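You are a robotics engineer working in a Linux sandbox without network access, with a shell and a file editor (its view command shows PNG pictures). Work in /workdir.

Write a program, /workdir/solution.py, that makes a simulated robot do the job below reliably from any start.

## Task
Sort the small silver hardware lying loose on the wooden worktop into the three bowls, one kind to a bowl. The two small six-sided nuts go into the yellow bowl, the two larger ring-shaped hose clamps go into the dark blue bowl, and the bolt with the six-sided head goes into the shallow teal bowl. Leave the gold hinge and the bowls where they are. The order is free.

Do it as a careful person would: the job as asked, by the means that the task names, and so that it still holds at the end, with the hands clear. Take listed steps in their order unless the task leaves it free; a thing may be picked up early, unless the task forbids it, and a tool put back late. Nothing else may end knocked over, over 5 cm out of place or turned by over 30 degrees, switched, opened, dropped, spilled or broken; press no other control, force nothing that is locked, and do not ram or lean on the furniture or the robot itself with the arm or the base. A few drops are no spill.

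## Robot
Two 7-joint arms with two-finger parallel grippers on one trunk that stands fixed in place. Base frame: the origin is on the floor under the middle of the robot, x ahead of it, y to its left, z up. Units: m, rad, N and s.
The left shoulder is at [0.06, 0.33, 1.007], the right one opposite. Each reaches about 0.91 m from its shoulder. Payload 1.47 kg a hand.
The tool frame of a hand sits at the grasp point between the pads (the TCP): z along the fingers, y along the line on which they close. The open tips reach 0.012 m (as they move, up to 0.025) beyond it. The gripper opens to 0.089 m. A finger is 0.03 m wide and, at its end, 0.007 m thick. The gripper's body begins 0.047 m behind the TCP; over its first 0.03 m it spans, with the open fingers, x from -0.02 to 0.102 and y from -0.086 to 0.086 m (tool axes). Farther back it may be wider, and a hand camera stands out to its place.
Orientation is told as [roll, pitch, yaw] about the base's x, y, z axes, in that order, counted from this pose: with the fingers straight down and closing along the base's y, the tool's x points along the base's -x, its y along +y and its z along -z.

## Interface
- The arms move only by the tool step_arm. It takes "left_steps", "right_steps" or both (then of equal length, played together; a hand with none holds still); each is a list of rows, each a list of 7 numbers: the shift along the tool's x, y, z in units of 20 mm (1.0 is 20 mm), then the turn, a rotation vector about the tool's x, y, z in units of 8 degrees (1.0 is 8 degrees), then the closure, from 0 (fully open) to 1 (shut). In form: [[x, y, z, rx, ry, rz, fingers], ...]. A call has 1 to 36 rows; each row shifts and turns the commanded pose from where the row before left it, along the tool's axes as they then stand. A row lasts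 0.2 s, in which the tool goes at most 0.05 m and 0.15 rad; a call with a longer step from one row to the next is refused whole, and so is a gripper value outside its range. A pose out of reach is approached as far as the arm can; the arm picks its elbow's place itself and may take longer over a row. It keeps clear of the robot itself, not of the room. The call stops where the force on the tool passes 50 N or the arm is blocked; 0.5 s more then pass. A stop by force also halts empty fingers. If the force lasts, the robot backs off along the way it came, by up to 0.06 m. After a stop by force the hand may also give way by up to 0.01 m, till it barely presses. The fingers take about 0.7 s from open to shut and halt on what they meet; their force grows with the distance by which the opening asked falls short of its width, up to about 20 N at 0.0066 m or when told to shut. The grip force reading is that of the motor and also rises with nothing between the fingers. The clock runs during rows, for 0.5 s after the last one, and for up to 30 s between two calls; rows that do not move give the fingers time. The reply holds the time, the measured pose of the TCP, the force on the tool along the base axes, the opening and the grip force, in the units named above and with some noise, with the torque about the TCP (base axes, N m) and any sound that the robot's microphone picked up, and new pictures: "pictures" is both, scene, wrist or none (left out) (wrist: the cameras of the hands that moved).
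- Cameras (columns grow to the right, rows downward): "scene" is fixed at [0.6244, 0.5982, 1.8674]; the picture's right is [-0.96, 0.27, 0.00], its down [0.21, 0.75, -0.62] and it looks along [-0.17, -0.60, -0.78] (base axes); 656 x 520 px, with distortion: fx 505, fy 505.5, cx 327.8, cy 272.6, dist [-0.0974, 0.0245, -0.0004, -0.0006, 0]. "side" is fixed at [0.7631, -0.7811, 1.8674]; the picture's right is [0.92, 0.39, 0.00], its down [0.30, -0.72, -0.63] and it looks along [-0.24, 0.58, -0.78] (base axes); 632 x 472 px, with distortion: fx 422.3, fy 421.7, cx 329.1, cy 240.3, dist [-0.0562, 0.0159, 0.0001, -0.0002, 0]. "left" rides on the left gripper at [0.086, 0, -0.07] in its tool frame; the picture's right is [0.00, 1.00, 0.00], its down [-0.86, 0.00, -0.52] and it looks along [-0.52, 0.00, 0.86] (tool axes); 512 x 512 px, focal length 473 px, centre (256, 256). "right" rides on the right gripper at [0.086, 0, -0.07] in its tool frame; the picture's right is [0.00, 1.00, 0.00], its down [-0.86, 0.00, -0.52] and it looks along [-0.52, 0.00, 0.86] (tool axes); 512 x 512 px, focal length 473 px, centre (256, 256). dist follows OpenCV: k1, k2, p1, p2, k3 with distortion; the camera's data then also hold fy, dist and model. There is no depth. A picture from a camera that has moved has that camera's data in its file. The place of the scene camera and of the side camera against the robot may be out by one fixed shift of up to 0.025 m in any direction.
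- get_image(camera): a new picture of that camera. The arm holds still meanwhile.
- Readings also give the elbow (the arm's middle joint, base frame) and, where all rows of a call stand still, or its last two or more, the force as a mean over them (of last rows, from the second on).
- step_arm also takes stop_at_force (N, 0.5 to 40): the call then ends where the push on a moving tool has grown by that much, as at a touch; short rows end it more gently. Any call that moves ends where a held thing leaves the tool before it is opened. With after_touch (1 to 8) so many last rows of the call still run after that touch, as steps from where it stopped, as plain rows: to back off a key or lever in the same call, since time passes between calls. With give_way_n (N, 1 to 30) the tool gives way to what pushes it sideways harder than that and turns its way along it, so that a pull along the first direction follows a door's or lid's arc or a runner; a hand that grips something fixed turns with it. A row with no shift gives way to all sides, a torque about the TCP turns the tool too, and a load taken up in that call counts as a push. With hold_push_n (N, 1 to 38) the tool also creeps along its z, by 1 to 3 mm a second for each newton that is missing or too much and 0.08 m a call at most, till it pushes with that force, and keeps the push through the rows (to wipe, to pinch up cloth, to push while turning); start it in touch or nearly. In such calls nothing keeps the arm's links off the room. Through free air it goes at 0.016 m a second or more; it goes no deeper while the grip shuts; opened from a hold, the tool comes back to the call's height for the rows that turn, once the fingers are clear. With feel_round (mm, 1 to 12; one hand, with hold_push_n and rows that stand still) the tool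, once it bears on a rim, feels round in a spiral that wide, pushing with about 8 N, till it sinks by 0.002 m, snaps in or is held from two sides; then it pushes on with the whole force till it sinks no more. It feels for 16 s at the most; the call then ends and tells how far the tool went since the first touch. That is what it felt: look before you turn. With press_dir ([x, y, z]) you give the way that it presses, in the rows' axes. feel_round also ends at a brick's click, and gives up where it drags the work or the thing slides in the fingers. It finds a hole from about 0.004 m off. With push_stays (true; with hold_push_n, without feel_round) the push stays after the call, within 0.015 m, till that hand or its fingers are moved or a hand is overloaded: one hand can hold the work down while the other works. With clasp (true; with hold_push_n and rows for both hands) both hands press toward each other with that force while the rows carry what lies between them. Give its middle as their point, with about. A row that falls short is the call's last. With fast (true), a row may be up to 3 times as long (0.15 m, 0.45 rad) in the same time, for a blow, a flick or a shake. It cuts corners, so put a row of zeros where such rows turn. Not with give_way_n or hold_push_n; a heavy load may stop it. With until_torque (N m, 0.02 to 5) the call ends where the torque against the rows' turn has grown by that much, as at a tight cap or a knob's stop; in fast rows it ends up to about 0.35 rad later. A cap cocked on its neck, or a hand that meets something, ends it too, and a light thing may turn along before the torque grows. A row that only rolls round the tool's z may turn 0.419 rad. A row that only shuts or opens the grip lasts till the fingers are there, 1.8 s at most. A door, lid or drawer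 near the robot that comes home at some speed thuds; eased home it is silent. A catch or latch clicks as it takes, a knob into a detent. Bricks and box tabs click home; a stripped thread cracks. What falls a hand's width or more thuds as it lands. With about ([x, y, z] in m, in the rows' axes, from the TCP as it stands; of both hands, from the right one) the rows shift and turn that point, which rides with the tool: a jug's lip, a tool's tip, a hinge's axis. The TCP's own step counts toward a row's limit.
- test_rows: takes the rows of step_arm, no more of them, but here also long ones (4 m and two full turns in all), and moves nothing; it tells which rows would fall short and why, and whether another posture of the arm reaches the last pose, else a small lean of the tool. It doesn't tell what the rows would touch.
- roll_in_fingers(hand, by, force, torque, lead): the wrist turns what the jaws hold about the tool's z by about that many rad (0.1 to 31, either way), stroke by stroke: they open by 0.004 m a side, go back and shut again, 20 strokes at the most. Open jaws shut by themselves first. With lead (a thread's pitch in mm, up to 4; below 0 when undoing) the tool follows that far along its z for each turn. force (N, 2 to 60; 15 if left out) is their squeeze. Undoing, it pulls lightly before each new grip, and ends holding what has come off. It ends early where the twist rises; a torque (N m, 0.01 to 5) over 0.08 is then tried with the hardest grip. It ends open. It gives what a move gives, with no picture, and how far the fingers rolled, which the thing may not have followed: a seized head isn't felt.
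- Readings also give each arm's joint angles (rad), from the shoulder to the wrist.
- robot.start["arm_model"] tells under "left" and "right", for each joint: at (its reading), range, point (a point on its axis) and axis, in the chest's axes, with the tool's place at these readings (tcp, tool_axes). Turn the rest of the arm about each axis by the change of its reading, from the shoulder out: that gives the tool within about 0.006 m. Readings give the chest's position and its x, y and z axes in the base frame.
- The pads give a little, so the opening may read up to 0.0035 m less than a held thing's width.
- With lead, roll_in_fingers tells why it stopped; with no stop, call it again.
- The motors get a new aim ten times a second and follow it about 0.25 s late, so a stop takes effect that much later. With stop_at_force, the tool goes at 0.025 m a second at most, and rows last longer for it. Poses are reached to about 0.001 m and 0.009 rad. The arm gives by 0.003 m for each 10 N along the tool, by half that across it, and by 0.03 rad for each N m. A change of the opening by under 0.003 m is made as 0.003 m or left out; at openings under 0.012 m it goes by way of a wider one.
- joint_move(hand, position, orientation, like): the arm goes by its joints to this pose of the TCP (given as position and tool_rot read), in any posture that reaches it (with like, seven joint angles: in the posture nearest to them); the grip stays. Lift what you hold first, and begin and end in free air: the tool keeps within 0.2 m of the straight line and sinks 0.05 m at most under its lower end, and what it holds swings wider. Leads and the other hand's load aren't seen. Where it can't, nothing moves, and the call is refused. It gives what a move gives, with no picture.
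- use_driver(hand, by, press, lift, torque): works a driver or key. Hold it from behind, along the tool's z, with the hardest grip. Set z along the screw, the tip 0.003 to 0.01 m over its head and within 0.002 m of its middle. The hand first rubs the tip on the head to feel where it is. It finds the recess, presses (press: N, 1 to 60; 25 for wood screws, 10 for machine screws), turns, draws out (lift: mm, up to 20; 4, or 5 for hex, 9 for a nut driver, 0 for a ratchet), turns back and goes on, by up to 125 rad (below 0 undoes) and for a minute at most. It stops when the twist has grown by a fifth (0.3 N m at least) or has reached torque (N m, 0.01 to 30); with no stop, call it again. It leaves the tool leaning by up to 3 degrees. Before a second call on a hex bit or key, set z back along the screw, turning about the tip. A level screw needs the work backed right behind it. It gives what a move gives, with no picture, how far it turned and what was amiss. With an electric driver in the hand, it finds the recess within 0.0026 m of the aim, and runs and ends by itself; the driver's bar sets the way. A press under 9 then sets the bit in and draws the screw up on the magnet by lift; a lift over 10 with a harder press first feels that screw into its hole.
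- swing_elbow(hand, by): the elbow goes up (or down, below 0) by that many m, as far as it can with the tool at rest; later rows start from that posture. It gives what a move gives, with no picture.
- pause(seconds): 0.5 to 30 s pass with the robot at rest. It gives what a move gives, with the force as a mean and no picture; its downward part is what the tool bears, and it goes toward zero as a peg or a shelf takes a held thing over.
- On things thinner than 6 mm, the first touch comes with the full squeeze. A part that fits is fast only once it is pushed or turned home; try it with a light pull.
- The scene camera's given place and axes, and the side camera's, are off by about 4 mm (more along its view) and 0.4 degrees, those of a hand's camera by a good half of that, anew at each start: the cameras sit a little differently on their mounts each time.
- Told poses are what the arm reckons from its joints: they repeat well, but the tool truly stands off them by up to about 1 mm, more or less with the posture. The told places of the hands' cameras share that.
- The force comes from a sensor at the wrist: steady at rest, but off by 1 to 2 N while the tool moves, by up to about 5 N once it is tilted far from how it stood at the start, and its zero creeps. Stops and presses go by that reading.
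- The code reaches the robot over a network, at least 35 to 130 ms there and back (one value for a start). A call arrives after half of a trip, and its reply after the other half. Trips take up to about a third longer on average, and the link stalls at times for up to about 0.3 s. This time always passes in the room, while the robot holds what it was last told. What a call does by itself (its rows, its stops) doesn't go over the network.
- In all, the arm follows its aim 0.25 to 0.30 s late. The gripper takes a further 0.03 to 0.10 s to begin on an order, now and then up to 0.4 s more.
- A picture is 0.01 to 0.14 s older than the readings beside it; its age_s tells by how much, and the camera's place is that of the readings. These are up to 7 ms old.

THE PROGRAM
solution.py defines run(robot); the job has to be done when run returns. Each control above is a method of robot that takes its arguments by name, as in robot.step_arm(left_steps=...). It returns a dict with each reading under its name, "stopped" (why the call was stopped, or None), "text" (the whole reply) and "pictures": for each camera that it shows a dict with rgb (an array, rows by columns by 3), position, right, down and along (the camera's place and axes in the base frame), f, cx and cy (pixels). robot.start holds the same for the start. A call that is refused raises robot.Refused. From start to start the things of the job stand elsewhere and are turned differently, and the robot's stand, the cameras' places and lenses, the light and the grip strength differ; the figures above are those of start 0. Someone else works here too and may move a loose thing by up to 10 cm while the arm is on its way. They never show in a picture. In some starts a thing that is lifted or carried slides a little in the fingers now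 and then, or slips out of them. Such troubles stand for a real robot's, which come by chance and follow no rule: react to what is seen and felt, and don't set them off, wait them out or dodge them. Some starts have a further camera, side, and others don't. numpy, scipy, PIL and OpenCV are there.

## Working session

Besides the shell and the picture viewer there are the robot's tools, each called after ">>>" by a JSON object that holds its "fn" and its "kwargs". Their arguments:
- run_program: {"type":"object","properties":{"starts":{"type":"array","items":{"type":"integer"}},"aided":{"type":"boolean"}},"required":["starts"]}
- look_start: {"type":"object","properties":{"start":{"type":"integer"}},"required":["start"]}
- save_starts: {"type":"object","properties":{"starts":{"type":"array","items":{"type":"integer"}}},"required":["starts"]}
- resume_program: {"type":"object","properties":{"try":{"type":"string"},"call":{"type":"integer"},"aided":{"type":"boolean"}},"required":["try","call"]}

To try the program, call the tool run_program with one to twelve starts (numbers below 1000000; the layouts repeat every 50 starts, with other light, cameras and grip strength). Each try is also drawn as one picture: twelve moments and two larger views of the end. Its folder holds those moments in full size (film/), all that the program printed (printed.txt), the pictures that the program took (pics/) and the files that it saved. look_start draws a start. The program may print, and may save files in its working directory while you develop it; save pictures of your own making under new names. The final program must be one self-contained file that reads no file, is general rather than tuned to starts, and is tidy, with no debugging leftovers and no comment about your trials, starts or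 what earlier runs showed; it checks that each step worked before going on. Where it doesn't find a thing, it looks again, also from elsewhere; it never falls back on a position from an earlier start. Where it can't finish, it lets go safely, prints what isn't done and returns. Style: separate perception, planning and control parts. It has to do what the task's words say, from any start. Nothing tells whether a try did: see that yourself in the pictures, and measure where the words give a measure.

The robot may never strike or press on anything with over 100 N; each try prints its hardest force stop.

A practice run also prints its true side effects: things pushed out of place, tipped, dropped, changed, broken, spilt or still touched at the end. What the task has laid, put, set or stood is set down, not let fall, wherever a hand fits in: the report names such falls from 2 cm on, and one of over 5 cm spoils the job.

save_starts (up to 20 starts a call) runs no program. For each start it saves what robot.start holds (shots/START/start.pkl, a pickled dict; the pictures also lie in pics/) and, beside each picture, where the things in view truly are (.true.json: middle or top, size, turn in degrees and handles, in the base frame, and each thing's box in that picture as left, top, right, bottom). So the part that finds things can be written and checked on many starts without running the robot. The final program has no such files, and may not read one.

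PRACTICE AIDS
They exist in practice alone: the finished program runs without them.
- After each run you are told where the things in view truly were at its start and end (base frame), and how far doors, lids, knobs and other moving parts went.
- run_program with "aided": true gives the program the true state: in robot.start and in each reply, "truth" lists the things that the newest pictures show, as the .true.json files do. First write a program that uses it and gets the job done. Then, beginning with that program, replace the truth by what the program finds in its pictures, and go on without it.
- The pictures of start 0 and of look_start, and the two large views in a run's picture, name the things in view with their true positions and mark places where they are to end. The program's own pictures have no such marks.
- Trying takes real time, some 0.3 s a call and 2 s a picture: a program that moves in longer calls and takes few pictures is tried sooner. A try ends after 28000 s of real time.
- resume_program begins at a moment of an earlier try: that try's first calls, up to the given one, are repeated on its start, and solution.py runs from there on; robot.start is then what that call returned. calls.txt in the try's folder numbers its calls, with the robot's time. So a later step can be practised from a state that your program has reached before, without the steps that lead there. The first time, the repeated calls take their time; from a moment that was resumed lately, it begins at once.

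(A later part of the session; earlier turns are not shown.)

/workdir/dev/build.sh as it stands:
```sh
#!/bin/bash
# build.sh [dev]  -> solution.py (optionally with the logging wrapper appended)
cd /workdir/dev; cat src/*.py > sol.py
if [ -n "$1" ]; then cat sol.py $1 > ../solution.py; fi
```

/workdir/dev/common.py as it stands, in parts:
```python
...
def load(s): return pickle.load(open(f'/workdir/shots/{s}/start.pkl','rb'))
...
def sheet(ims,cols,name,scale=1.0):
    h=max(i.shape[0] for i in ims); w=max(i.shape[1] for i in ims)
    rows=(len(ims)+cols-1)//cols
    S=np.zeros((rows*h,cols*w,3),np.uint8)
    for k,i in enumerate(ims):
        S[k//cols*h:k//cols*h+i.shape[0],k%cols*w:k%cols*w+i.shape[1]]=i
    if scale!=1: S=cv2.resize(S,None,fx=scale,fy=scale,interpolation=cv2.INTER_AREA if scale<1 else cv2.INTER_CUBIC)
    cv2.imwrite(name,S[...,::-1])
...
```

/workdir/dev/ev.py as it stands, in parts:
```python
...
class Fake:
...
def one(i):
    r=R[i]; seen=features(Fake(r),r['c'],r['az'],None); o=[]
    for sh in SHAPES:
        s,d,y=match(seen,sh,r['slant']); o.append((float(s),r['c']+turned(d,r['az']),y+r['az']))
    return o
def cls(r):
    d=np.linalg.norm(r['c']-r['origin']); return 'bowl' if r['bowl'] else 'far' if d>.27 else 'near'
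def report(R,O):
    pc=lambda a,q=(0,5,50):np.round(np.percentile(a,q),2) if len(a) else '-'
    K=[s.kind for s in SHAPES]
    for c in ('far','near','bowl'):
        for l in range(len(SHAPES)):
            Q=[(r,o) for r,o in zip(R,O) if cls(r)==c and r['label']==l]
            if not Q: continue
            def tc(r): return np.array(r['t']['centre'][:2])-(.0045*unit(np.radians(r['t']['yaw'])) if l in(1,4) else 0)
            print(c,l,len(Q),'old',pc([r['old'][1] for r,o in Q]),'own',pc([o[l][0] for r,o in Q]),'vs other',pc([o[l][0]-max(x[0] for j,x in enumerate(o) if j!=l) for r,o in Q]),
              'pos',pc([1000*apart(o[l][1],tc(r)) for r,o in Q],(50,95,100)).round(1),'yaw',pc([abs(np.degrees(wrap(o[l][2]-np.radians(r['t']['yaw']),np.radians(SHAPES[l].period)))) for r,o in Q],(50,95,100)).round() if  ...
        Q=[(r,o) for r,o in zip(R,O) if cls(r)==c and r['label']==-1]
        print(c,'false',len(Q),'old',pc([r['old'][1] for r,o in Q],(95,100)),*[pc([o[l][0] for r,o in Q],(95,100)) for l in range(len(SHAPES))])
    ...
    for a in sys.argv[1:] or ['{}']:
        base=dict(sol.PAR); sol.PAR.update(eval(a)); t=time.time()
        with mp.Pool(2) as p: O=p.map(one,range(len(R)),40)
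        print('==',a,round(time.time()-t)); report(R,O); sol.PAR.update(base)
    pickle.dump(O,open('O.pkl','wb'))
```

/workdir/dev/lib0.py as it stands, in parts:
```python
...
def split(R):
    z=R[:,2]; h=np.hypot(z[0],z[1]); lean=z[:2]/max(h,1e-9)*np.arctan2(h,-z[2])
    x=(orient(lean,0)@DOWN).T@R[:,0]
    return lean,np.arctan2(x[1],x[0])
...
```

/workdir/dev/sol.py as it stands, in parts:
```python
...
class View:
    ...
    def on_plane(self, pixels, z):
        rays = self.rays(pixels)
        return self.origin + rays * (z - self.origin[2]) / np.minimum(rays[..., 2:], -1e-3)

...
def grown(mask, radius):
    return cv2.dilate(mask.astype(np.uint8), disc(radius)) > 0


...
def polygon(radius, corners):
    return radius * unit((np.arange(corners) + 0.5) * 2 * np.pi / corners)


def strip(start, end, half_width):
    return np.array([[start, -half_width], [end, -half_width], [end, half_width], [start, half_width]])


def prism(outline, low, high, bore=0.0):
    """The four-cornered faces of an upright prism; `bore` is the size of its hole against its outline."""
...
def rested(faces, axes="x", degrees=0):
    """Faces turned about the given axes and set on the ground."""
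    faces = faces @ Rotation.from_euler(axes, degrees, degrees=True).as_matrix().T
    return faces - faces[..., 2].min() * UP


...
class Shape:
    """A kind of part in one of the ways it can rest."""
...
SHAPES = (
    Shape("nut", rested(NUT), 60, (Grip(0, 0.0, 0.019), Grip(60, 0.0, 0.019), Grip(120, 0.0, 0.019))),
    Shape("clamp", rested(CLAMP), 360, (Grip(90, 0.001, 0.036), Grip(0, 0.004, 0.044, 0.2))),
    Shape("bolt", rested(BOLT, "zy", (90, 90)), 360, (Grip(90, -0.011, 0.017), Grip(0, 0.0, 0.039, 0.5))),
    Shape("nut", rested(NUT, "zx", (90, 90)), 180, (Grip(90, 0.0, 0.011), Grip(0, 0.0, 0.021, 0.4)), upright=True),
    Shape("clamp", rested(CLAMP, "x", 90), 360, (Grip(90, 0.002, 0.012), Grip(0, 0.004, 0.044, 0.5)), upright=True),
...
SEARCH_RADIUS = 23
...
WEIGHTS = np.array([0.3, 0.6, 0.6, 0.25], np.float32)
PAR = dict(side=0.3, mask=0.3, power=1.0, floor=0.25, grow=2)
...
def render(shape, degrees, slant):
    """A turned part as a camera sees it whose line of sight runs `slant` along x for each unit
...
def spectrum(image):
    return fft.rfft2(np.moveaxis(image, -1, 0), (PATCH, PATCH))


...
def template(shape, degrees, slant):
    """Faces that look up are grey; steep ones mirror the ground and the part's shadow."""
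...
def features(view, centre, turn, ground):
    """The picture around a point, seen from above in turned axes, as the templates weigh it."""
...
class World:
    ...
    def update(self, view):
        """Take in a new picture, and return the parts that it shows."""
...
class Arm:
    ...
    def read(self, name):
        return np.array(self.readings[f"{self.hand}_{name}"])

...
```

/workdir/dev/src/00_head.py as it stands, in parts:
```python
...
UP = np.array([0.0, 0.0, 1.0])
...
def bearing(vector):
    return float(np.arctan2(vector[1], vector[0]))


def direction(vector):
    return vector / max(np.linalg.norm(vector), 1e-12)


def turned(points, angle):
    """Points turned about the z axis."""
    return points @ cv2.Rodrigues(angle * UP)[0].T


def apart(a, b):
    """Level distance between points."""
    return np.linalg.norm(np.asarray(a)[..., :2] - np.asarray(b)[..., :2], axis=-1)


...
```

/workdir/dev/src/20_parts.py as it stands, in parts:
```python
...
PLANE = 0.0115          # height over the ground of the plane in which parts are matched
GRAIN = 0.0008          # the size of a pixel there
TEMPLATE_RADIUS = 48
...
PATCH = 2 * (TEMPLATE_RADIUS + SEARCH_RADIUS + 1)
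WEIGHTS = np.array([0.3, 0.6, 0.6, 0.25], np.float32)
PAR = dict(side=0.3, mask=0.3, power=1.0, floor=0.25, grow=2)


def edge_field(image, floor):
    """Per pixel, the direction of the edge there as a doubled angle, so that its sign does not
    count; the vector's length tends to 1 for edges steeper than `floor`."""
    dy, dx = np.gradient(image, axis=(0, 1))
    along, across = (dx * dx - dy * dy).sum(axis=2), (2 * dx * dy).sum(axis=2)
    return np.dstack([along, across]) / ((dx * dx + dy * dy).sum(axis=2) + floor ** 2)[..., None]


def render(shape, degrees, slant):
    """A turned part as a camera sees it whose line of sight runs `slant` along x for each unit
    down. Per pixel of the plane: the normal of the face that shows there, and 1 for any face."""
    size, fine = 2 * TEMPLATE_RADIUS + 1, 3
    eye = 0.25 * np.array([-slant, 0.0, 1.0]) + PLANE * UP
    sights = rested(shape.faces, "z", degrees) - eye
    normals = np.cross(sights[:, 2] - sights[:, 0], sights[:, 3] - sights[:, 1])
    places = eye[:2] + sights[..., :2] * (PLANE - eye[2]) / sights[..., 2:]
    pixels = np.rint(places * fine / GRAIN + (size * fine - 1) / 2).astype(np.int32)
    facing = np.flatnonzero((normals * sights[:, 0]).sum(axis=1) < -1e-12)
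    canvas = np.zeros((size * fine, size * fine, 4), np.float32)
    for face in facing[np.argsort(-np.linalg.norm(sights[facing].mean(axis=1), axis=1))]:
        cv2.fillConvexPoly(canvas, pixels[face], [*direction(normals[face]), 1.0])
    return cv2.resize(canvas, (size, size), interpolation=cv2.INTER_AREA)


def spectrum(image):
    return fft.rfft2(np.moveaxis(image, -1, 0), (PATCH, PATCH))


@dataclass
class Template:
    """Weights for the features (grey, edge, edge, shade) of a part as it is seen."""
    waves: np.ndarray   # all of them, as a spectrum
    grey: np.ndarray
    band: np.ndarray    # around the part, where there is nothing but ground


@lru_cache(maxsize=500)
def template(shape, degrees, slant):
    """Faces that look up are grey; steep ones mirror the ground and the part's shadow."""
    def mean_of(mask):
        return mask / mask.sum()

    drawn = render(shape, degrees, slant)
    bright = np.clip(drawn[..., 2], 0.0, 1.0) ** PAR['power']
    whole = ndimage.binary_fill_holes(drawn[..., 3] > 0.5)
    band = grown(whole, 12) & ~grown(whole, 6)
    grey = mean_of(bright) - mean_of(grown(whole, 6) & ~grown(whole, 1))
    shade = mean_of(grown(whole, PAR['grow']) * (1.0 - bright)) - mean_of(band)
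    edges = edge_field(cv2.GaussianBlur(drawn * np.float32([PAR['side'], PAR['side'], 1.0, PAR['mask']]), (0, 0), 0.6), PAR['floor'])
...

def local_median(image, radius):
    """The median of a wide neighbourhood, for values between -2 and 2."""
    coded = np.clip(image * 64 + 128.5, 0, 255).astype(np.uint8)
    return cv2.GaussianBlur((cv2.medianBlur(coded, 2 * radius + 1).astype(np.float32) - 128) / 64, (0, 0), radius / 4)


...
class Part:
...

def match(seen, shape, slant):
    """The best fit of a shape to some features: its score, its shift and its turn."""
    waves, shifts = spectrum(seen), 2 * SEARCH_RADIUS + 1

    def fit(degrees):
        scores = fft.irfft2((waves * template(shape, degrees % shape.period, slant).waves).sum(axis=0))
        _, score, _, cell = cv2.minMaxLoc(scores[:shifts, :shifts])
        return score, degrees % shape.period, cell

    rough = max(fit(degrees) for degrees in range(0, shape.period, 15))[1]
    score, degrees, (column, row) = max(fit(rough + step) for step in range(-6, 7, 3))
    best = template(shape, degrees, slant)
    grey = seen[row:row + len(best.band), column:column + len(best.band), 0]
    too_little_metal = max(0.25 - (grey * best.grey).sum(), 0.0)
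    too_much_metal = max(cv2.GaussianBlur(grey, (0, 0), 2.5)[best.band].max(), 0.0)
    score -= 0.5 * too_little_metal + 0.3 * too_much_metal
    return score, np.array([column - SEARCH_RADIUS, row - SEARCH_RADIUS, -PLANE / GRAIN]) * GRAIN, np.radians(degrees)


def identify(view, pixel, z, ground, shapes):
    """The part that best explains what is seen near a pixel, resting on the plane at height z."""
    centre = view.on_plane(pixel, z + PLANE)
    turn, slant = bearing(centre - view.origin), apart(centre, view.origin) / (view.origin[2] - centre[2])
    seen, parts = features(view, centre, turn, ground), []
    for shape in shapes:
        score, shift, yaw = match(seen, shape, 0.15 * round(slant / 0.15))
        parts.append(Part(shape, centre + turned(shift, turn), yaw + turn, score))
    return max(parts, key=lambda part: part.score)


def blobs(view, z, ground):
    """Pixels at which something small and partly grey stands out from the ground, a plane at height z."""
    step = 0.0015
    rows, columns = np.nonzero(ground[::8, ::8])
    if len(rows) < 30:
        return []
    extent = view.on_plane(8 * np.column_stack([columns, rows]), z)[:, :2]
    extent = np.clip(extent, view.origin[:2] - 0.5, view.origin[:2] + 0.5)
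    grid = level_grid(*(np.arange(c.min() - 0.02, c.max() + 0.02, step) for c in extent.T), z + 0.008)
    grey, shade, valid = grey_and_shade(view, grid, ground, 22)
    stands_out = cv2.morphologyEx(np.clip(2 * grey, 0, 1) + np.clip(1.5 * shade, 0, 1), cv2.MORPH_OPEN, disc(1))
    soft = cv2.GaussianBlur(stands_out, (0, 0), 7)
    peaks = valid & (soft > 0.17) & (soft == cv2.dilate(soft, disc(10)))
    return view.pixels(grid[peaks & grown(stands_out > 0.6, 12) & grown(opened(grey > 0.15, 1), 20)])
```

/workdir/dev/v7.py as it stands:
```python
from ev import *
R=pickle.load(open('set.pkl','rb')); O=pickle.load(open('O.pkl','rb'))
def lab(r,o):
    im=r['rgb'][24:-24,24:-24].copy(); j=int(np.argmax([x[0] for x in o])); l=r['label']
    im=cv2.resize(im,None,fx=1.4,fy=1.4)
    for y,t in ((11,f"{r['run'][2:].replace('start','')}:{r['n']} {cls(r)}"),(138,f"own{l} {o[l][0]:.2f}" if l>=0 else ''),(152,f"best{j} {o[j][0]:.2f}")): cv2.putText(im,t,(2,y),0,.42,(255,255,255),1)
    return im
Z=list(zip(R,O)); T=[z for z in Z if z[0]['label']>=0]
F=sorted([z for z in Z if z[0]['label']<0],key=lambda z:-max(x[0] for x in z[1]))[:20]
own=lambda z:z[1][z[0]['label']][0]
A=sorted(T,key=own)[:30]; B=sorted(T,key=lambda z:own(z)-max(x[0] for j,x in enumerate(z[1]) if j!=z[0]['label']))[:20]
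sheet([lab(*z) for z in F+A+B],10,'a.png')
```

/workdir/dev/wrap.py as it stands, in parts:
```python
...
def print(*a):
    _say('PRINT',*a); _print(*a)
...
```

View /workdir/dev/a.png

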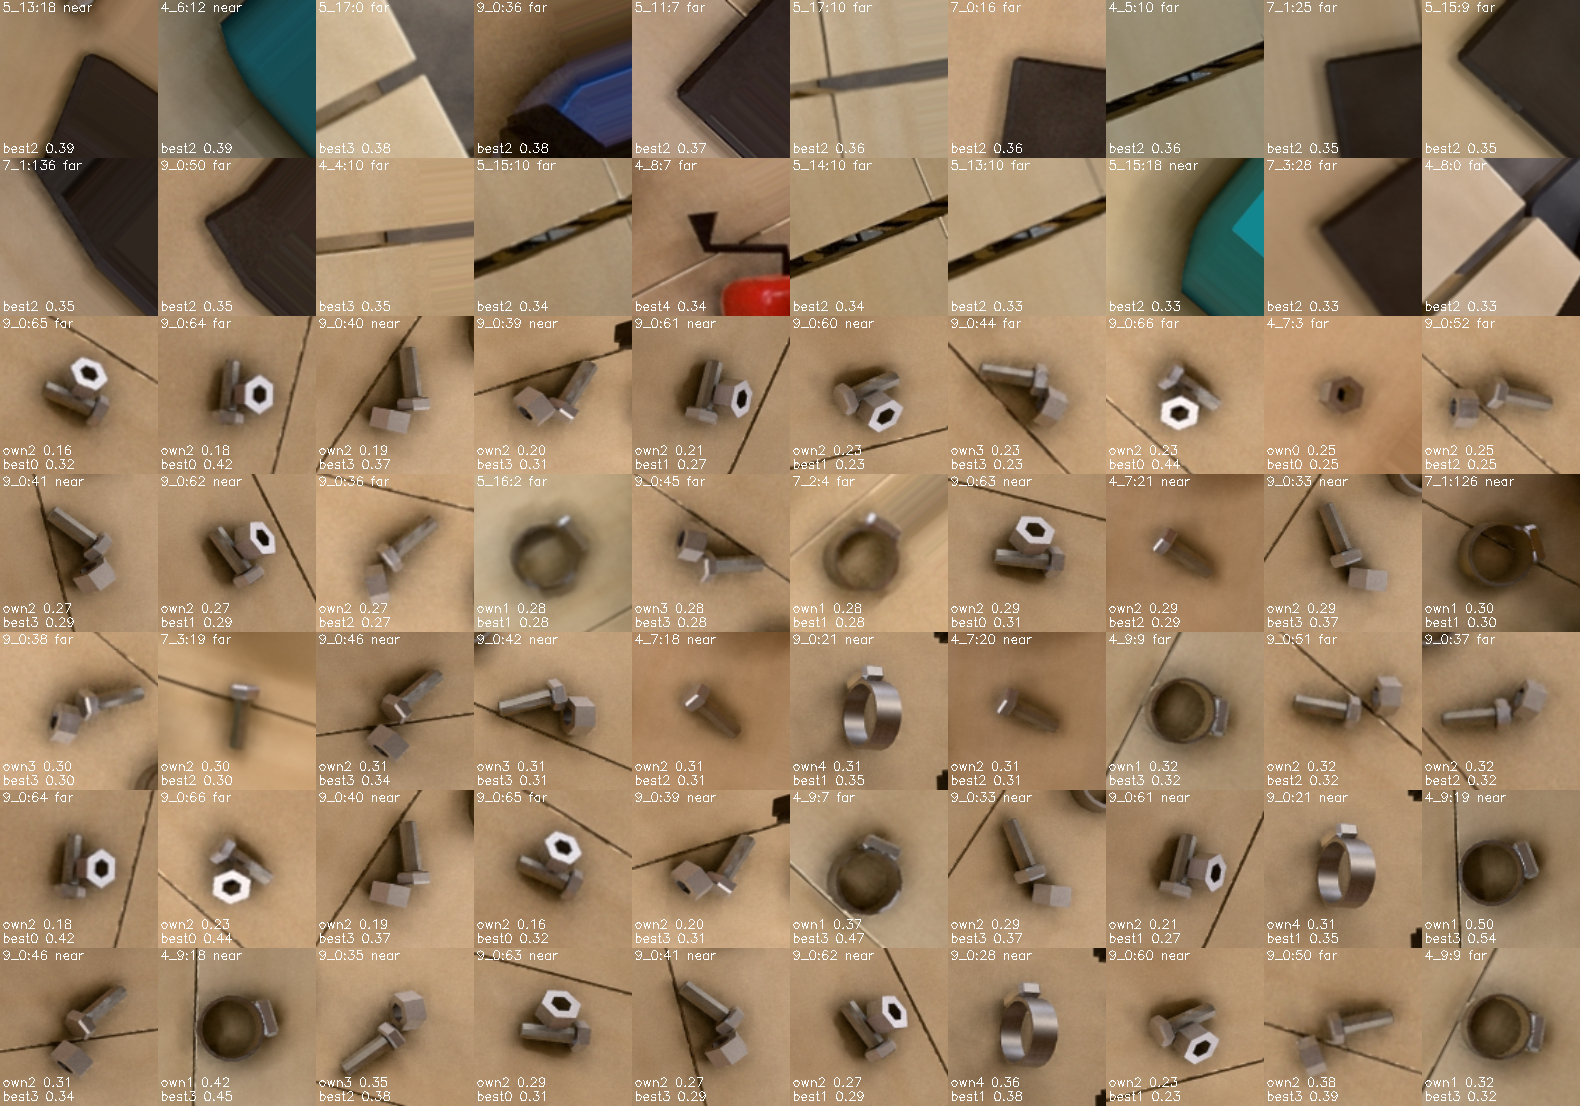

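```bash
cd /workdir/dev; cat > ev2.py <<'E'
from ev import *
import ev
def terms(seen,shape,slant):
    waves, shifts = spectrum(seen), 2 * SEARCH_RADIUS + 1
    def fit(degrees):
        scores = fft.irfft2((waves * template(shape, degrees % shape.period, slant).waves).sum(axis=0))
        _, score, _, cell = cv2.minMaxLoc(scores[:shifts, :shifts])
        return score, degrees % shape.period, cell
    rough = max(fit(degrees) for degrees in range(0, shape.period, 15))[1]
    score, degrees, (c, r) = max(fit(rough + step) for step in range(-6, 7, 3))
    T=template(shape,degrees,slant); n=len(T.band); F=seen[r:r+n,c:c+n]
    Wt=np.moveaxis(fft.irfft2(np.conj(T.waves))[:,:n,:n],0,-1)/WEIGHTS
    P=(F*Wt); g=P[...,0].sum(); e=P[...,1:3].sum(); s=P[...,3].sum()
    whole=ndimage.binary_fill_holes(render(shape,degrees,slant)[...,3]>.5); near=grown(whole,7)&~grown(whole,3)
    mag=np.hypot(F[...,1],F[...,2]); bl=lambda a,k:cv2.GaussianBlur(a,(0,0),k)
    y,x=np.mgrid[:n,:n]-n//2; sec=((np.arctan2(y,x)-np.radians(degrees)+np.pi/4)%(2*np.pi)//(np.pi/2)).astype(int).clip(0,3)
    wm=np.hypot(Wt[...,1],Wt[...,2]); es=[P[...,1:3].sum(2)[sec==k].sum()/(wm[sec==k].sum()+.03) for k in range(4)]
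    return [g,e,s,max(bl(F[...,0],2.5)[T.band].max(),0),mag[T.band].mean(),mag[near].mean(),bl(F[...,3],2.5)[T.band].max(),min(es),max(.25-g,0),bl(mag,2.5)[T.band].max(),np.sqrt(whole.sum())/40]
NAMES='g e s bandgrey bandedge nearedge bandshade minsector littlemetal bandedgemax size'.split()
def one(i):
    r=R[i]; seen=features(Fake(r),r['c'],r['az'],None)
    return [terms(seen,sh,r['slant']) for sh in SHAPES]
if __name__=='__main__':
    R=pickle.load(open('set.pkl','rb'))
    R=[r for r in R if not (r['run']=='009_start0' and r['n']>=32)]
    from scipy.special import logsumexp
    L=np.array([r['label'] for r in R])
    for a in sys.argv[1:] or ['{}']:
        base=dict(sol.PAR); sol.PAR.update(eval(a))
        with mp.Pool(2) as p: X=np.array(p.map(one,range(len(R)),40))
        sol.PAR.update(base); print('==',a); pickle.dump((X,L),open('X.pkl','wb'))
        for cols in ([0,1,2,3,8],[0,1,2,3,5,7,8],list(range(len(NAMES)))):
            def loss(w):
                S=np.column_stack([X[...,cols]@w[:-1],np.full(len(X),w[-1])]); return (logsumexp(S,1)-S[np.arange(len(S)),L]).sum()+.02*(w[:-1]**2).sum()
            o=optimize.minimize(loss,np.zeros(len(cols)+1)); w=o.x/o.x[1]*.6
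            print(round(o.fun,1),{NAMES[c]:round(float(x),2) for c,x in zip(cols,w)},round(w[-1],2))
E
python ev2.py '{}' 'dict(side=.15,mask=.15)' 'dict(side=.0,mask=.3)' 'dict(side=.5,mask=.5)' 'dict(grow=4)' 'dict(power=2)' 'dict(floor=.15)' 'dict(floor=.4)'
```

```text
== {}
52.5 {'g': 0.19, 'e': 0.6, 's': 0.26, 'bandgrey': -0.23, 'littlemetal': -0.14} 0.35
36.0 {'g': 0.24, 'e': 0.6, 's': 0.34, 'bandgrey': -0.26, 'nearedge': -0.25, 'minsector': 0.4, 'littlemetal': -0.12} 0.39
29.6 {'g': 0.24, 'e': 0.6, 's': 0.34, 'bandgrey': -0.21, 'bandedge': -0.11, 'nearedge': -0.1, 'bandshade': -0.21, 'minsector': 0.35, 'littlemetal': -0.1, 'bandedgemax': -0.03, 'size': 0.0} 0.25
== dict(side=.15,mask=.15)
50.5 {'g': 0.2, 'e': 0.6, 's': 0.27, 'bandgrey': -0.22, 'littlemetal': -0.14} 0.36
35.3 {'g': 0.25, 'e': 0.6, 's': 0.33, 'bandgrey': -0.25, 'nearedge': -0.25, 'minsector': 0.39, 'littlemetal': -0.11} 0.4
28.9 {'g': 0.24, 'e': 0.6, 's': 0.34, 'bandgrey': -0.2, 'bandedge': -0.11, 'nearedge': -0.09, 'bandshade': -0.21, 'minsector': 0.34, 'littlemetal': -0.09, 'bandedgemax': -0.03, 'size': -0.0} 0.25
== dict(side=.0,mask=.3)
51.2 {'g': 0.19, 'e': 0.6, 's': 0.26, 'bandgrey': -0.23, 'littlemetal': -0.14} 0.35
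35.8 {'g': 0.24, 'e': 0.6, 's': 0.33, 'bandgrey': -0.25, 'nearedge': -0.24, 'minsector': 0.38, 'littlemetal': -0.11} 0.39
29.2 {'g': 0.24, 'e': 0.6, 's': 0.34, 'bandgrey': -0.2, 'bandedge': -0.11, 'nearedge': -0.08, 'bandshade': -0.21, 'minsector': 0.33, 'littlemetal': -0.09, 'bandedgemax': -0.03, 'size': 0.01} 0.25
== dict(side=.5,mask=.5)
55.0 {'g': 0.2, 'e': 0.6, 's': 0.26, 'bandgrey': -0.23, 'littlemetal': -0.14} 0.34
36.5 {'g': 0.26, 'e': 0.6, 's': 0.36, 'bandgrey': -0.3, 'nearedge': -0.26, 'minsector': 0.45, 'littlemetal': -0.12} 0.4
30.2 {'g': 0.25, 'e': 0.6, 's': 0.36, 'bandgrey': -0.24, 'bandedge': -0.1, 'nearedge': -0.1, 'bandshade': -0.21, 'minsector': 0.37, 'littlemetal': -0.11, 'bandedgemax': -0.03, 'size': 0.01} 0.25
== dict(grow=4)
52.4 {'g': 0.2, 'e': 0.6, 's': 0.3, 'bandgrey': -0.23, 'littlemetal': -0.15} 0.35
35.8 {'g': 0.24, 'e': 0.6, 's': 0.37, 'bandgrey': -0.24, 'nearedge': -0.28, 'minsector': 0.37, 'littlemetal': -0.1} 0.37
29.6 {'g': 0.25, 'e': 0.6, 's': 0.39, 'bandgrey': -0.2, 'bandedge': -0.12, 'nearedge': -0.13, 'bandshade': -0.21, 'minsector': 0.32, 'littlemetal': -0.08, 'bandedgemax': -0.01, 'size': -0.0} 0.24
== dict(power=2)
53.2 {'g': 0.19, 'e': 0.6, 's': 0.26, 'bandgrey': -0.23, 'littlemetal': -0.13} 0.35
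36.5 {'g': 0.25, 'e': 0.6, 's': 0.35, 'bandgrey': -0.27, 'nearedge': -0.25, 'minsector': 0.41, 'littlemetal': -0.11} 0.4
29.6 {'g': 0.24, 'e': 0.6, 's': 0.34, 'bandgrey': -0.21, 'bandedge': -0.1, 'nearedge': -0.08, 'bandshade': -0.21, 'minsector': 0.34, 'littlemetal': -0.1, 'bandedgemax': -0.04, 'size': 0.01} 0.26
== dict(floor=.15)
56.3 {'g': 0.21, 'e': 0.6, 's': 0.28, 'bandgrey': -0.23, 'littlemetal': -0.12} 0.36
36.7 {'g': 0.27, 'e': 0.6, 's': 0.37, 'bandgrey': -0.3, 'nearedge': -0.28, 'minsector': 0.5, 'littlemetal': -0.11} 0.41
30.3 {'g': 0.26, 'e': 0.6, 's': 0.37, 'bandgrey': -0.24, 'bandedge': -0.1, 'nearedge': -0.11, 'bandshade': -0.22, 'minsector': 0.42, 'littlemetal': -0.1, 'bandedgemax': -0.02, 'size': -0.0} 0.25
== dict(floor=.4)
49.6 {'g': 0.18, 'e': 0.6, 's': 0.26, 'bandgrey': -0.23, 'littlemetal': -0.16} 0.35
35.0 {'g': 0.24, 'e': 0.6, 's': 0.33, 'bandgrey': -0.26, 'nearedge': -0.24, 'minsector': 0.37, 'littlemetal': -0.12} 0.39
28.7 {'g': 0.24, 'e': 0.6, 's': 0.33, 'bandgrey': -0.21, 'bandedge': -0.11, 'nearedge': -0.08, 'bandshade': -0.2, 'minsector': 0.32, 'littlemetal': -0.1, 'bandedgemax': -0.04, 'size': 0.01} 0.25
```

```bash
cd /workdir/dev; python - <<'E'
p='src/20_parts.py'; s=open(p).read()
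s=s.replace('''WEIGHTS = np.array([0.3, 0.6, 0.6, 0.25], np.float32)
PAR = dict(side=0.3, mask=0.3, power=1.0, floor=0.25, grow=2)
''','''WEIGHTS = np.array([0.26, 0.6, 0.6, 0.33], np.float32)
''')
a=s.index('def render('); b=s.index('def local_median')
s=s[:a]+'''def render(shape, degrees, slant):
    """A turned part as a camera sees it whose line of sight runs `slant` along x for each unit
    down. Per pixel of the plane: how squarely the face there looks up, and 1 for any face."""
    size, fine = 2 * TEMPLATE_RADIUS + 1, 3
    eye = 0.25 * np.array([-slant, 0.0, 1.0]) + PLANE * UP
    sights = turned(shape.faces, np.radians(degrees)) - eye
    normals = np.cross(sights[:, 2] - sights[:, 0], sights[:, 3] - sights[:, 1])
    places = eye[:2] + sights[..., :2] * (PLANE - eye[2]) / sights[..., 2:]
    pixels = np.rint(places * fine / GRAIN + (size * fine - 1) / 2).astype(np.int32)
    facing = np.flatnonzero((normals * sights[:, 0]).sum(axis=1) < -1e-12)
    canvas = np.zeros((size * fine, size * fine, 2), np.float32)
    for face in facing[np.argsort(-np.linalg.norm(sights[facing].mean(axis=1), axis=1))]:
        cv2.fillConvexPoly(canvas, pixels[face], (max(direction(normals[face])[2], 0.0), 1.0))
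    return cv2.resize(canvas, (size, size), interpolation=cv2.INTER_AREA)


def template(shape, degrees, slant):
    """Weights for the features (grey, edge, edge, shade) of a part, and the band around it in which
    there is only ground. Faces that look up are grey; steep ones mirror the part's own shadow."""
    def mean_of(mask):
        return mask / mask.sum()

    bright, covered = np.moveaxis(render(shape, degrees, slant), -1, 0)
    outside = cv2.floodFill((covered > 0.5).astype(np.uint8), None, (0, 0), 2)[1] == 2
    away = cv2.distanceTransform(outside.astype(np.uint8), cv2.DIST_L2, 3)
    band = (away > 6) & (away <= 12)
    grey = mean_of(bright) - mean_of((away > 1) & (away <= 6))
    shade = mean_of((away <= 2) * (1.0 - bright)) - mean_of(band)
    edges = edge_field(cv2.GaussianBlur(np.dstack([bright, 0.25 * covered]), (0, 0), 0.6), 0.3)
    return np.dstack([grey, edges / np.hypot(*edges.T).sum(), shade]).astype(np.float32), band


def spectrum(image):
    return fft.rfft2(np.moveaxis(image, -1, 0), (PATCH, PATCH))


@lru_cache(maxsize=600)
def template_spectrum(shape, degrees, slant):
    return np.conj(spectrum(template(shape, degrees, slant)[0] * WEIGHTS))


'''+s[b:]
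a=s.index('def match('); b=s.index('def blobs(')
s=s[:a]+'''def match(seen, shape, slant):
    """The best fit of a shape to some features: its score, its shift and its turn. The score also
    asks for edges on all four sides of the part, and for plain ground around it."""
    waves, shifts = spectrum(seen), 2 * SEARCH_RADIUS + 1

    def fit(degrees, slant_step):
        model = template_spectrum(shape, degrees % shape.period, slant_step * round(slant / slant_step))
        _, score, _, cell = cv2.minMaxLoc(fft.irfft2((waves * model).sum(axis=0))[:shifts, :shifts])
        return score, degrees, cell

    score, degrees, (column, row) = max(fit(degrees, 0.3) for degrees in range(0, shape.period, 15))
    if score > 0.25:
        score, degrees, (column, row) = max(fit(degrees + step, 0.1) for step in range(-6, 7, 3))
    weights, band = template(shape, degrees, slant)
    seen = seen[row:row + len(band), column:column + len(band)]
    down, across = np.indices(band.shape) - TEMPLATE_RADIUS
    quarter = ((np.degrees(np.arctan2(down, across)) - degrees + 45) // 90 % 4).astype(int).ravel()
    found, wanted = (np.bincount(quarter, (weights * other)[..., 1:3].sum(axis=2).ravel())
                     for other in (seen, weights / (np.hypot(weights[..., 1:2], weights[..., 2:3]) + 1e-9)))
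    grey, _, _, shade = cv2.GaussianBlur(seen, (0, 0), 2.5)[band].max(axis=0)
    clutter = max(grey, 0.0) + shade + np.hypot(seen[..., 1], seen[..., 2])[band].mean()
    score += 0.35 * (found / (wanted + 0.03)).min() - 0.2 * clutter
    return score, np.array([column - SEARCH_RADIUS, row - SEARCH_RADIUS, -PLANE / GRAIN]) * GRAIN, np.radians(degrees)


def identify(view, pixel, z, ground, shapes):
    """The part that best explains what is seen near a pixel, resting on the plane at height z."""
    centre = view.on_plane(pixel, z + PLANE)
    turn, slant = bearing(centre - view.origin), apart(centre, view.origin) / (view.origin[2] - centre[2])
    seen, parts = features(view, centre, turn, ground), []
    for shape in shapes:
        score, shift, yaw = match(seen, shape, slant)
        parts.append(Part(shape, centre + turned(shift, turn), yaw + turn, score))
    return max(parts, key=lambda part: part.score)


'''+s[b:]
open(p,'w').write(s)
s=open('ev.py').read()
s=s.replace("match(seen,sh,r['slant'])","match(seen,sh,apart(r['c'],r['origin'])/(r['origin'][2]-r['c'][2]))")
s=s.replace("base=dict(sol.PAR); sol.PAR.update(eval(a)); ","").replace("; sol.PAR.update(base)","")
s=s.replace("Q=[(r,o) for r,o in zip(R,O) if cls(r)==c and r['label']==l]","Q=[(r,o) for r,o in zip(R,O) if cls(r)==c and r['label']==l and not (r['run']=='009_start0' and r['n']>=32)]")
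open('ev.py','w').write(s)
s=open('v7.py').read()
s=s.replace("Z=list(zip(R,O));","Z=[z for z in zip(R,O) if not (z[0]['run']=='009_start0' and z[0]['n']>=32)];")
open('v7.py','w').write(s)
E
./build.sh; python ev.py; python v7.py
```

```text
== {} 27
far 0 36 old [0.21 0.51 0.74] own [0.44 0.51 0.73] vs other [0.05 0.08 0.31] pos [1.7 3.6 4.1] yaw [1. 4. 7.]
far 1 66 old [0.35 0.45 0.58] own [0.38 0.45 0.57] vs other [0.22 0.29 0.46] pos [1.8 3.6 4. ] yaw [1. 4. 5.]
far 2 57 old [0.35 0.42 0.54] own [0.25 0.35 0.48] vs other [0.14 0.22 0.35] pos [2.3 4.8 5.5] yaw [2. 5. 6.]
far 3 12 old [0.26 0.26 0.28] own [0.38 0.42 0.49] vs other [0.16 0.16 0.26] pos [2.4 3.4 3.5] yaw 
far 4 12 old [0.19 0.19 0.31] own [0.49 0.5  0.53] vs other [0.28 0.31 0.37] pos [1.2 2.8 3.1] yaw [2. 5. 6.]
far false 316 old [0.29 0.39] [0.04 0.09] [0.08 0.36] [0.17 0.26] [0.11 0.28] [0.16 0.25] [0.06 0.2 ]
near 0 38 old [0.61 0.83 0.88] own [0.57 0.8  0.9 ] vs other [0.03 0.07 0.4 ] pos [ 1.1  2.2 28.6] yaw [1. 2. 4.]
near 1 41 old [0.34 0.49 0.77] own [0.43 0.52 0.76] vs other [0.25 0.34 0.64] pos [1.2 2.1 2.8] yaw [1. 3. 4.]
near 2 34 old [0.39 0.42 0.52] own [0.31 0.32 0.51] vs other [0.17 0.21 0.36] pos [1.7 3.  4.7] yaw [2. 5. 6.]
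near 3 16 old [0.21 0.21 0.29] own [0.57 0.57 0.64] vs other [0.3  0.32 0.41] pos [1.6 2.5 2.6] yaw 
near 4 16 old [0.1  0.1  0.34] own [0.41 0.42 0.52] vs other [0.09 0.09 0.37] pos [0.8 6.7 7.1] yaw [  4. 180. 180.]
near false 43 old [0.33 0.38] [0.08 0.1 ] [0.07 0.21] [0.19 0.25] [0.1  0.19] [0.13 0.22] [-0.01  0.05]
bowl 0 8 old [0.57 0.62 0.75] own [0.64 0.65 0.78] vs other [0.46 0.47 0.58] pos [1.3 2.3 2.6] yaw [1. 2. 2.]
bowl 1 18 old [0.47 0.48 0.54] own [0.41 0.52 0.61] vs other [0.51 0.52 0.61] pos [1.  1.9 2.7] yaw [2. 3. 4.]
bowl 2 2 old [0.43 0.45 0.56] own [0.48 0.49 0.6 ] vs other [0.35 0.36 0.4 ] pos [2.3 2.7 2.7] yaw [4. 6. 6.]
bowl false 64 old [0.24 0.26] [0.06 0.19] [0.1  0.13] [0.13 0.16] [0.1 0.2] [0.13 0.17] [0.05 0.07]
```

View /workdir/dev/a.png

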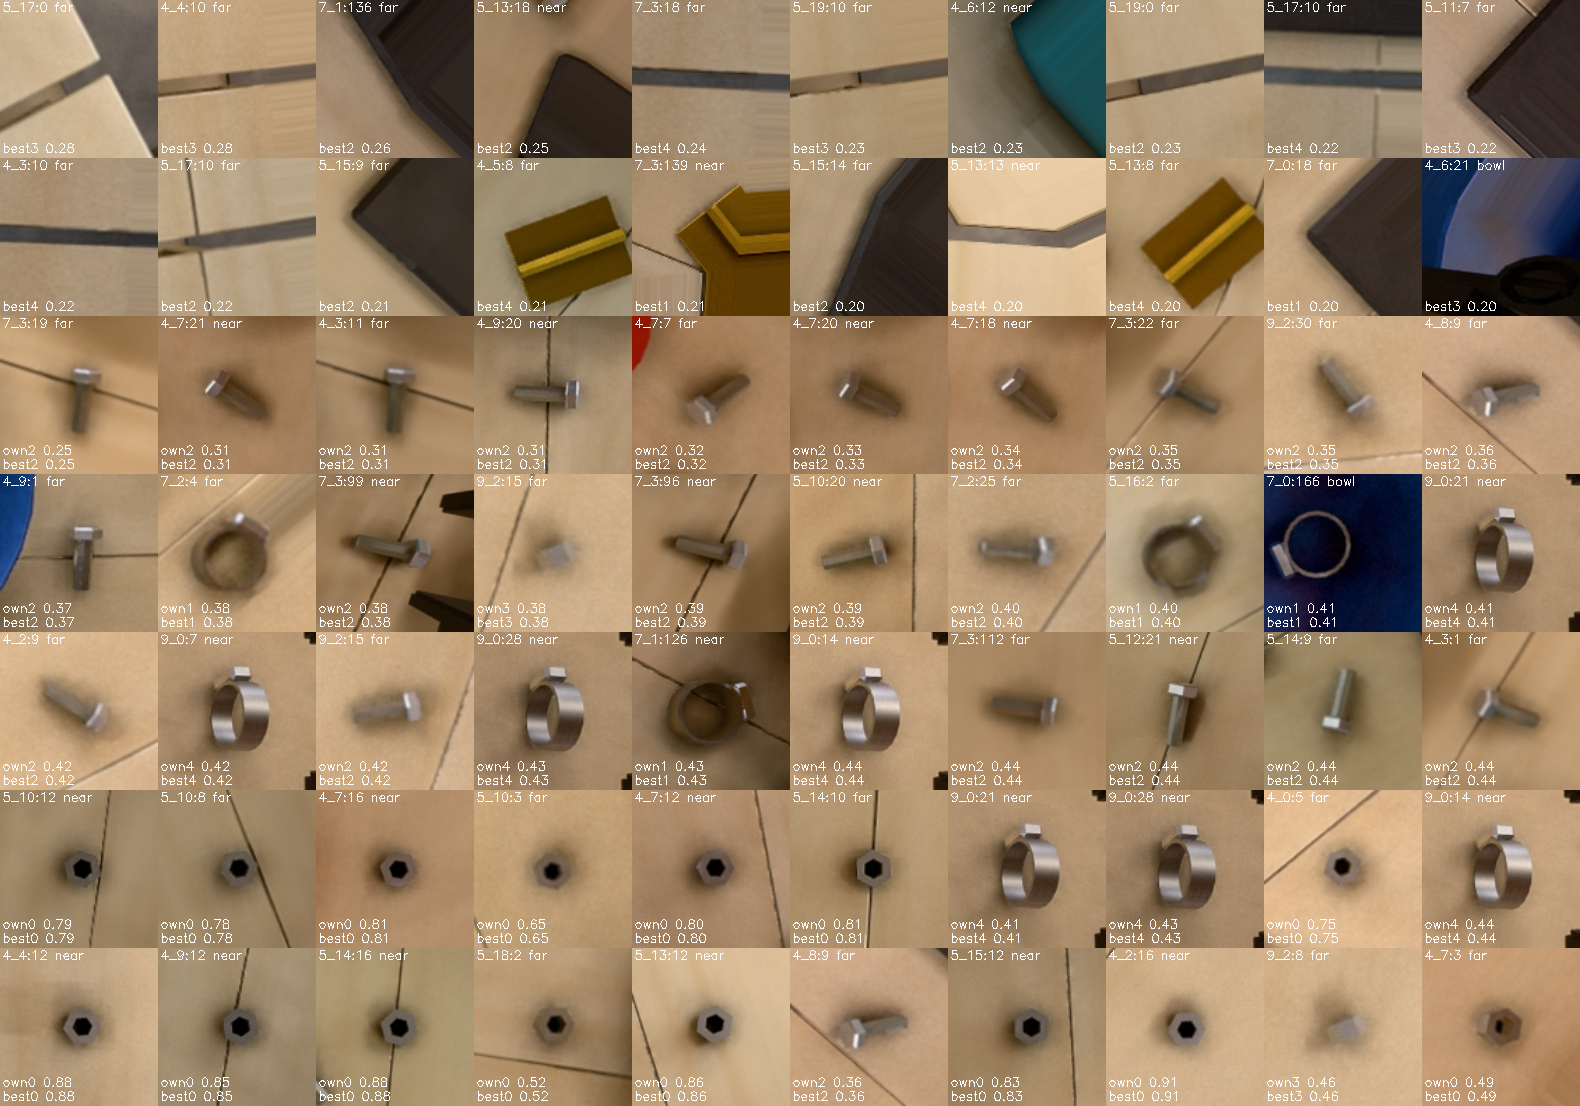

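```bash
cd /workdir/dev; cat > ev3.py <<'E'
from ev import *
R=pickle.load(open('set.pkl','rb')); which=int(sys.argv[1])
R=[r for r in R if r['label']==which and not (r['run']=='009_start0' and r['n']>=32)][::2]
F=[features(Fake(r),r['c'],r['az'],None) for r in R]; SL=[apart(r['c'],r['origin'])/(r['origin'][2]-r['c'][2]) for r in R]
def build(p):
    if which==2:
        sh=polygon(p['r'],p['n']); sh=turned(np.c_[sh,np.zeros(len(sh))],np.radians(p['ph']))[:,:2]
        B=np.vstack([prism(polygon(p['R'],6),-.0195,p['neck']),prism(sh,p['neck'],p['tip'])])
        return Shape('bolt',rested(B,'zy',(90,90+p['pitch'])),360,())
    if which==1: return Shape('clamp',rested(np.vstack([prism(polygon(p['R'],p['n']),-.006,.006,p['bore']),prism(strip(p['a'],p['b'],p['w']),-p['h'],p['h'])])),360,())
    return Shape('nut',rested(prism(polygon(p['R'],6),-.0055,.0055,p['bore'])),60,())
def sc(p):
    sh=build(p); s=np.array([match(f,sh,sl)[0] for f,sl in zip(F,SL)]); template_spectrum.cache_clear(); return s.mean(),np.percentile(s,10)
P,ALT={2:(dict(r=.005,n=8,ph=0,R=.0092,neck=-.012,tip=.017,pitch=0),dict(tip=(.018,.0195),neck=(-.013,-.0125,-.0115),n=(6,10,12,24),ph=(15,22.5,30),r=(.0046,.0054),R=(.0088,.0097),pitch=(3,7))),
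 1:(dict(R=.0188,n=32,bore=.88,a=.0185,b=.0262,w=.0108,h=.0045),dict(R=(.0182,.0185,.0191),bore=(.86,.9),a=(.0175,.0195),b=(.025,.027),w=(.01,.0115),h=(.0035,.0055))),
 0:(dict(R=.011,bore=.55),dict(R=(.0106,.0114),bore=(.5,.6)))}[which]
with mp.Pool(2) as pool:
    best=sc(P); print(len(R),best)
    for k,vs in ALT.items():
        o=pool.map(sc,[{**P,k:v} for v in vs]); print(k,P[k],dict(zip(vs,np.round(o,3).tolist())))
        j=int(np.argmax([x[0] for x in o]))
        if o[j][0]>best[0]: best=o[j]; P[k]=vs[j]
print(P,best)
E
time (python ev3.py 2; python ev3.py 1; python ev3.py 0)
```

```text
47 (np.float64(0.48552387866174596), np.float64(0.3396141927047921))
tip 0.017 {0.018: [0.47, 0.316], 0.0195: [0.442, 0.297]}
neck -0.012 {-0.013: [0.478, 0.337], -0.0125: [0.484, 0.334], -0.0115: [0.488, 0.342]}
n 8 {6: [0.489, 0.333], 10: [0.469, 0.334], 12: [0.471, 0.321], 24: [0.474, 0.323]}
ph 0 {15: [0.471, 0.321], 22.5: [0.461, 0.321], 30: [0.465, 0.337]}
r 0.005 {0.0046: [0.488, 0.353], 0.0054: [0.476, 0.334]}
R 0.0092 {0.0088: [0.484, 0.336], 0.0097: [0.49, 0.332]}
pitch 0 {3: [0.502, 0.346], 7: [0.507, 0.359]}
{'r': 0.005, 'n': 6, 'ph': 0, 'R': 0.0097, 'neck': -0.0115, 'tip': 0.017, 'pitch': 7} (np.float64(0.5068678954599557), np.float64(0.3589587383124049))
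63 (np.float64(0.6532066509510508), np.float64(0.5117493433998996))
R 0.0188 {0.0182: [0.587, 0.452], 0.0185: [0.624, 0.485], 0.0191: [0.657, 0.522]}
bore 0.88 {0.86: [0.644, 0.489], 0.9: [0.652, 0.514]}
a 0.0185 {0.0175: [0.661, 0.51], 0.0195: [0.641, 0.498]}
b 0.0262 {0.025: [0.658, 0.513], 0.027: [0.644, 0.494]}
w 0.0108 {0.01: [0.65, 0.493], 0.0115: [0.66, 0.527]}
h 0.0045 {0.0035: [0.662, 0.509], 0.0055: [0.657, 0.504]}
{'R': 0.0191, 'n': 32, 'bore': 0.88, 'a': 0.0175, 'b': 0.0262, 'w': 0.0108, 'h': 0.0035} (np.float64(0.6619529429382704), np.float64(0.509198023571636))
41 (np.float64(0.7845961776192739), np.float64(0.5554253833814795))
R 0.011 {0.0106: [0.802, 0.609], 0.0114: [0.741, 0.524]}
bore 0.55 {0.5: [0.798, 0.604], 0.6: [0.779, 0.588]}
{'R': 0.0106, 'bore': 0.55} (np.float64(0.801717427153998), np.float64(0.6086670705888516))
real	0m23.425s
user	0m37.255s
sys	0m1.001s
```

```bash
cd /workdir/dev; sed -i "s/P,ALT={2:(dict(r=.005,n=8,ph=0,R=.0092,neck=-.012,tip=.017,pitch=0),dict(tip=(.018,.0195),neck=(-.013,-.0125,-.0115),n=(6,10,12,24),ph=(15,22.5,30),r=(.0046,.0054),R=(.0088,.0097),pitch=(3,7)))/P,ALT={2:(dict(r=.005,n=8,ph=0,R=.0092,neck=-.012,tip=.017,pitch=7),dict(tip=(.015,.016,.018,.0195),neck=(-.013,-.0125,-.0115),n=(6,10),ph=(22.5,30),r=(.0046,.0054),R=(.0088,.0097),pitch=(5,9,12)))/" ev3.py; python ev3.py 2; python - <<'E'
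from ev import *
R=pickle.load(open('set.pkl','rb')); O=pickle.load(open('O.pkl','rb'))
Z=[(r,o) for r,o in zip(R,O) if r['label']==2 and cls(r)=='near' and not r['run'].startswith('009')][::2][:12]
ims=[]
for r,o in Z:
    im=cv2.resize(r['rgb'][40:-40,40:-40],None,fx=4,fy=4,interpolation=cv2.INTER_CUBIC); ims.append(im)
    d=turned(np.array([*(np.array(r['t']['centre'][:2])-o[2][1][:2]),0]),-o[2][2]); print(d.round(4),end=' ')
sheet(ims,4,'a.png')
E
```

```text
47 (np.float64(0.5158783611720772), np.float64(0.3590225697067316))
tip 0.017 {0.015: [0.484, 0.346], 0.016: [0.508, 0.361], 0.018: [0.498, 0.341], 0.0195: [0.46, 0.315]}
neck -0.012 {-0.013: [0.508, 0.356], -0.0125: [0.515, 0.364], -0.0115: [0.507, 0.357]}
n 8 {6: [0.52, 0.369], 10: [0.499, 0.36]}
ph 0 {22.5: [0.485, 0.341], 30: [0.487, 0.362]}
r 0.005 {0.0046: [0.51, 0.383], 0.0054: [0.507, 0.352]}
R 0.0092 {0.0088: [0.511, 0.366], 0.0097: [0.518, 0.372]}
pitch 7 {5: [0.514, 0.356], 9: [0.519, 0.363], 12: [0.51, 0.357]}
{'r': 0.005, 'n': 6, 'ph': 0, 'R': 0.0092, 'neck': -0.012, 'tip': 0.017, 'pitch': 7} (np.float64(0.5197081836635433), np.float64(0.3690162787550599))
[-0.0003 -0.0001  0.    ] [-0.0039  0.0002  0.    ] [-0.0016  0.002   0.    ] [-0.0024 -0.0008  0.    ] [0.0019 0.0002 0.    ] [-0.0005  0.0017  0.    ] [-0.002  -0.0014  0.    ] [ 0.0006 -0.0004  0.    ] [-0.0016 -0.0001  0.    ] [-0.0017 -0.0011  0.    ] [ 0.0002 -0.0001  0.    ] [ 0.001  -0.0003  0.    ] 
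```

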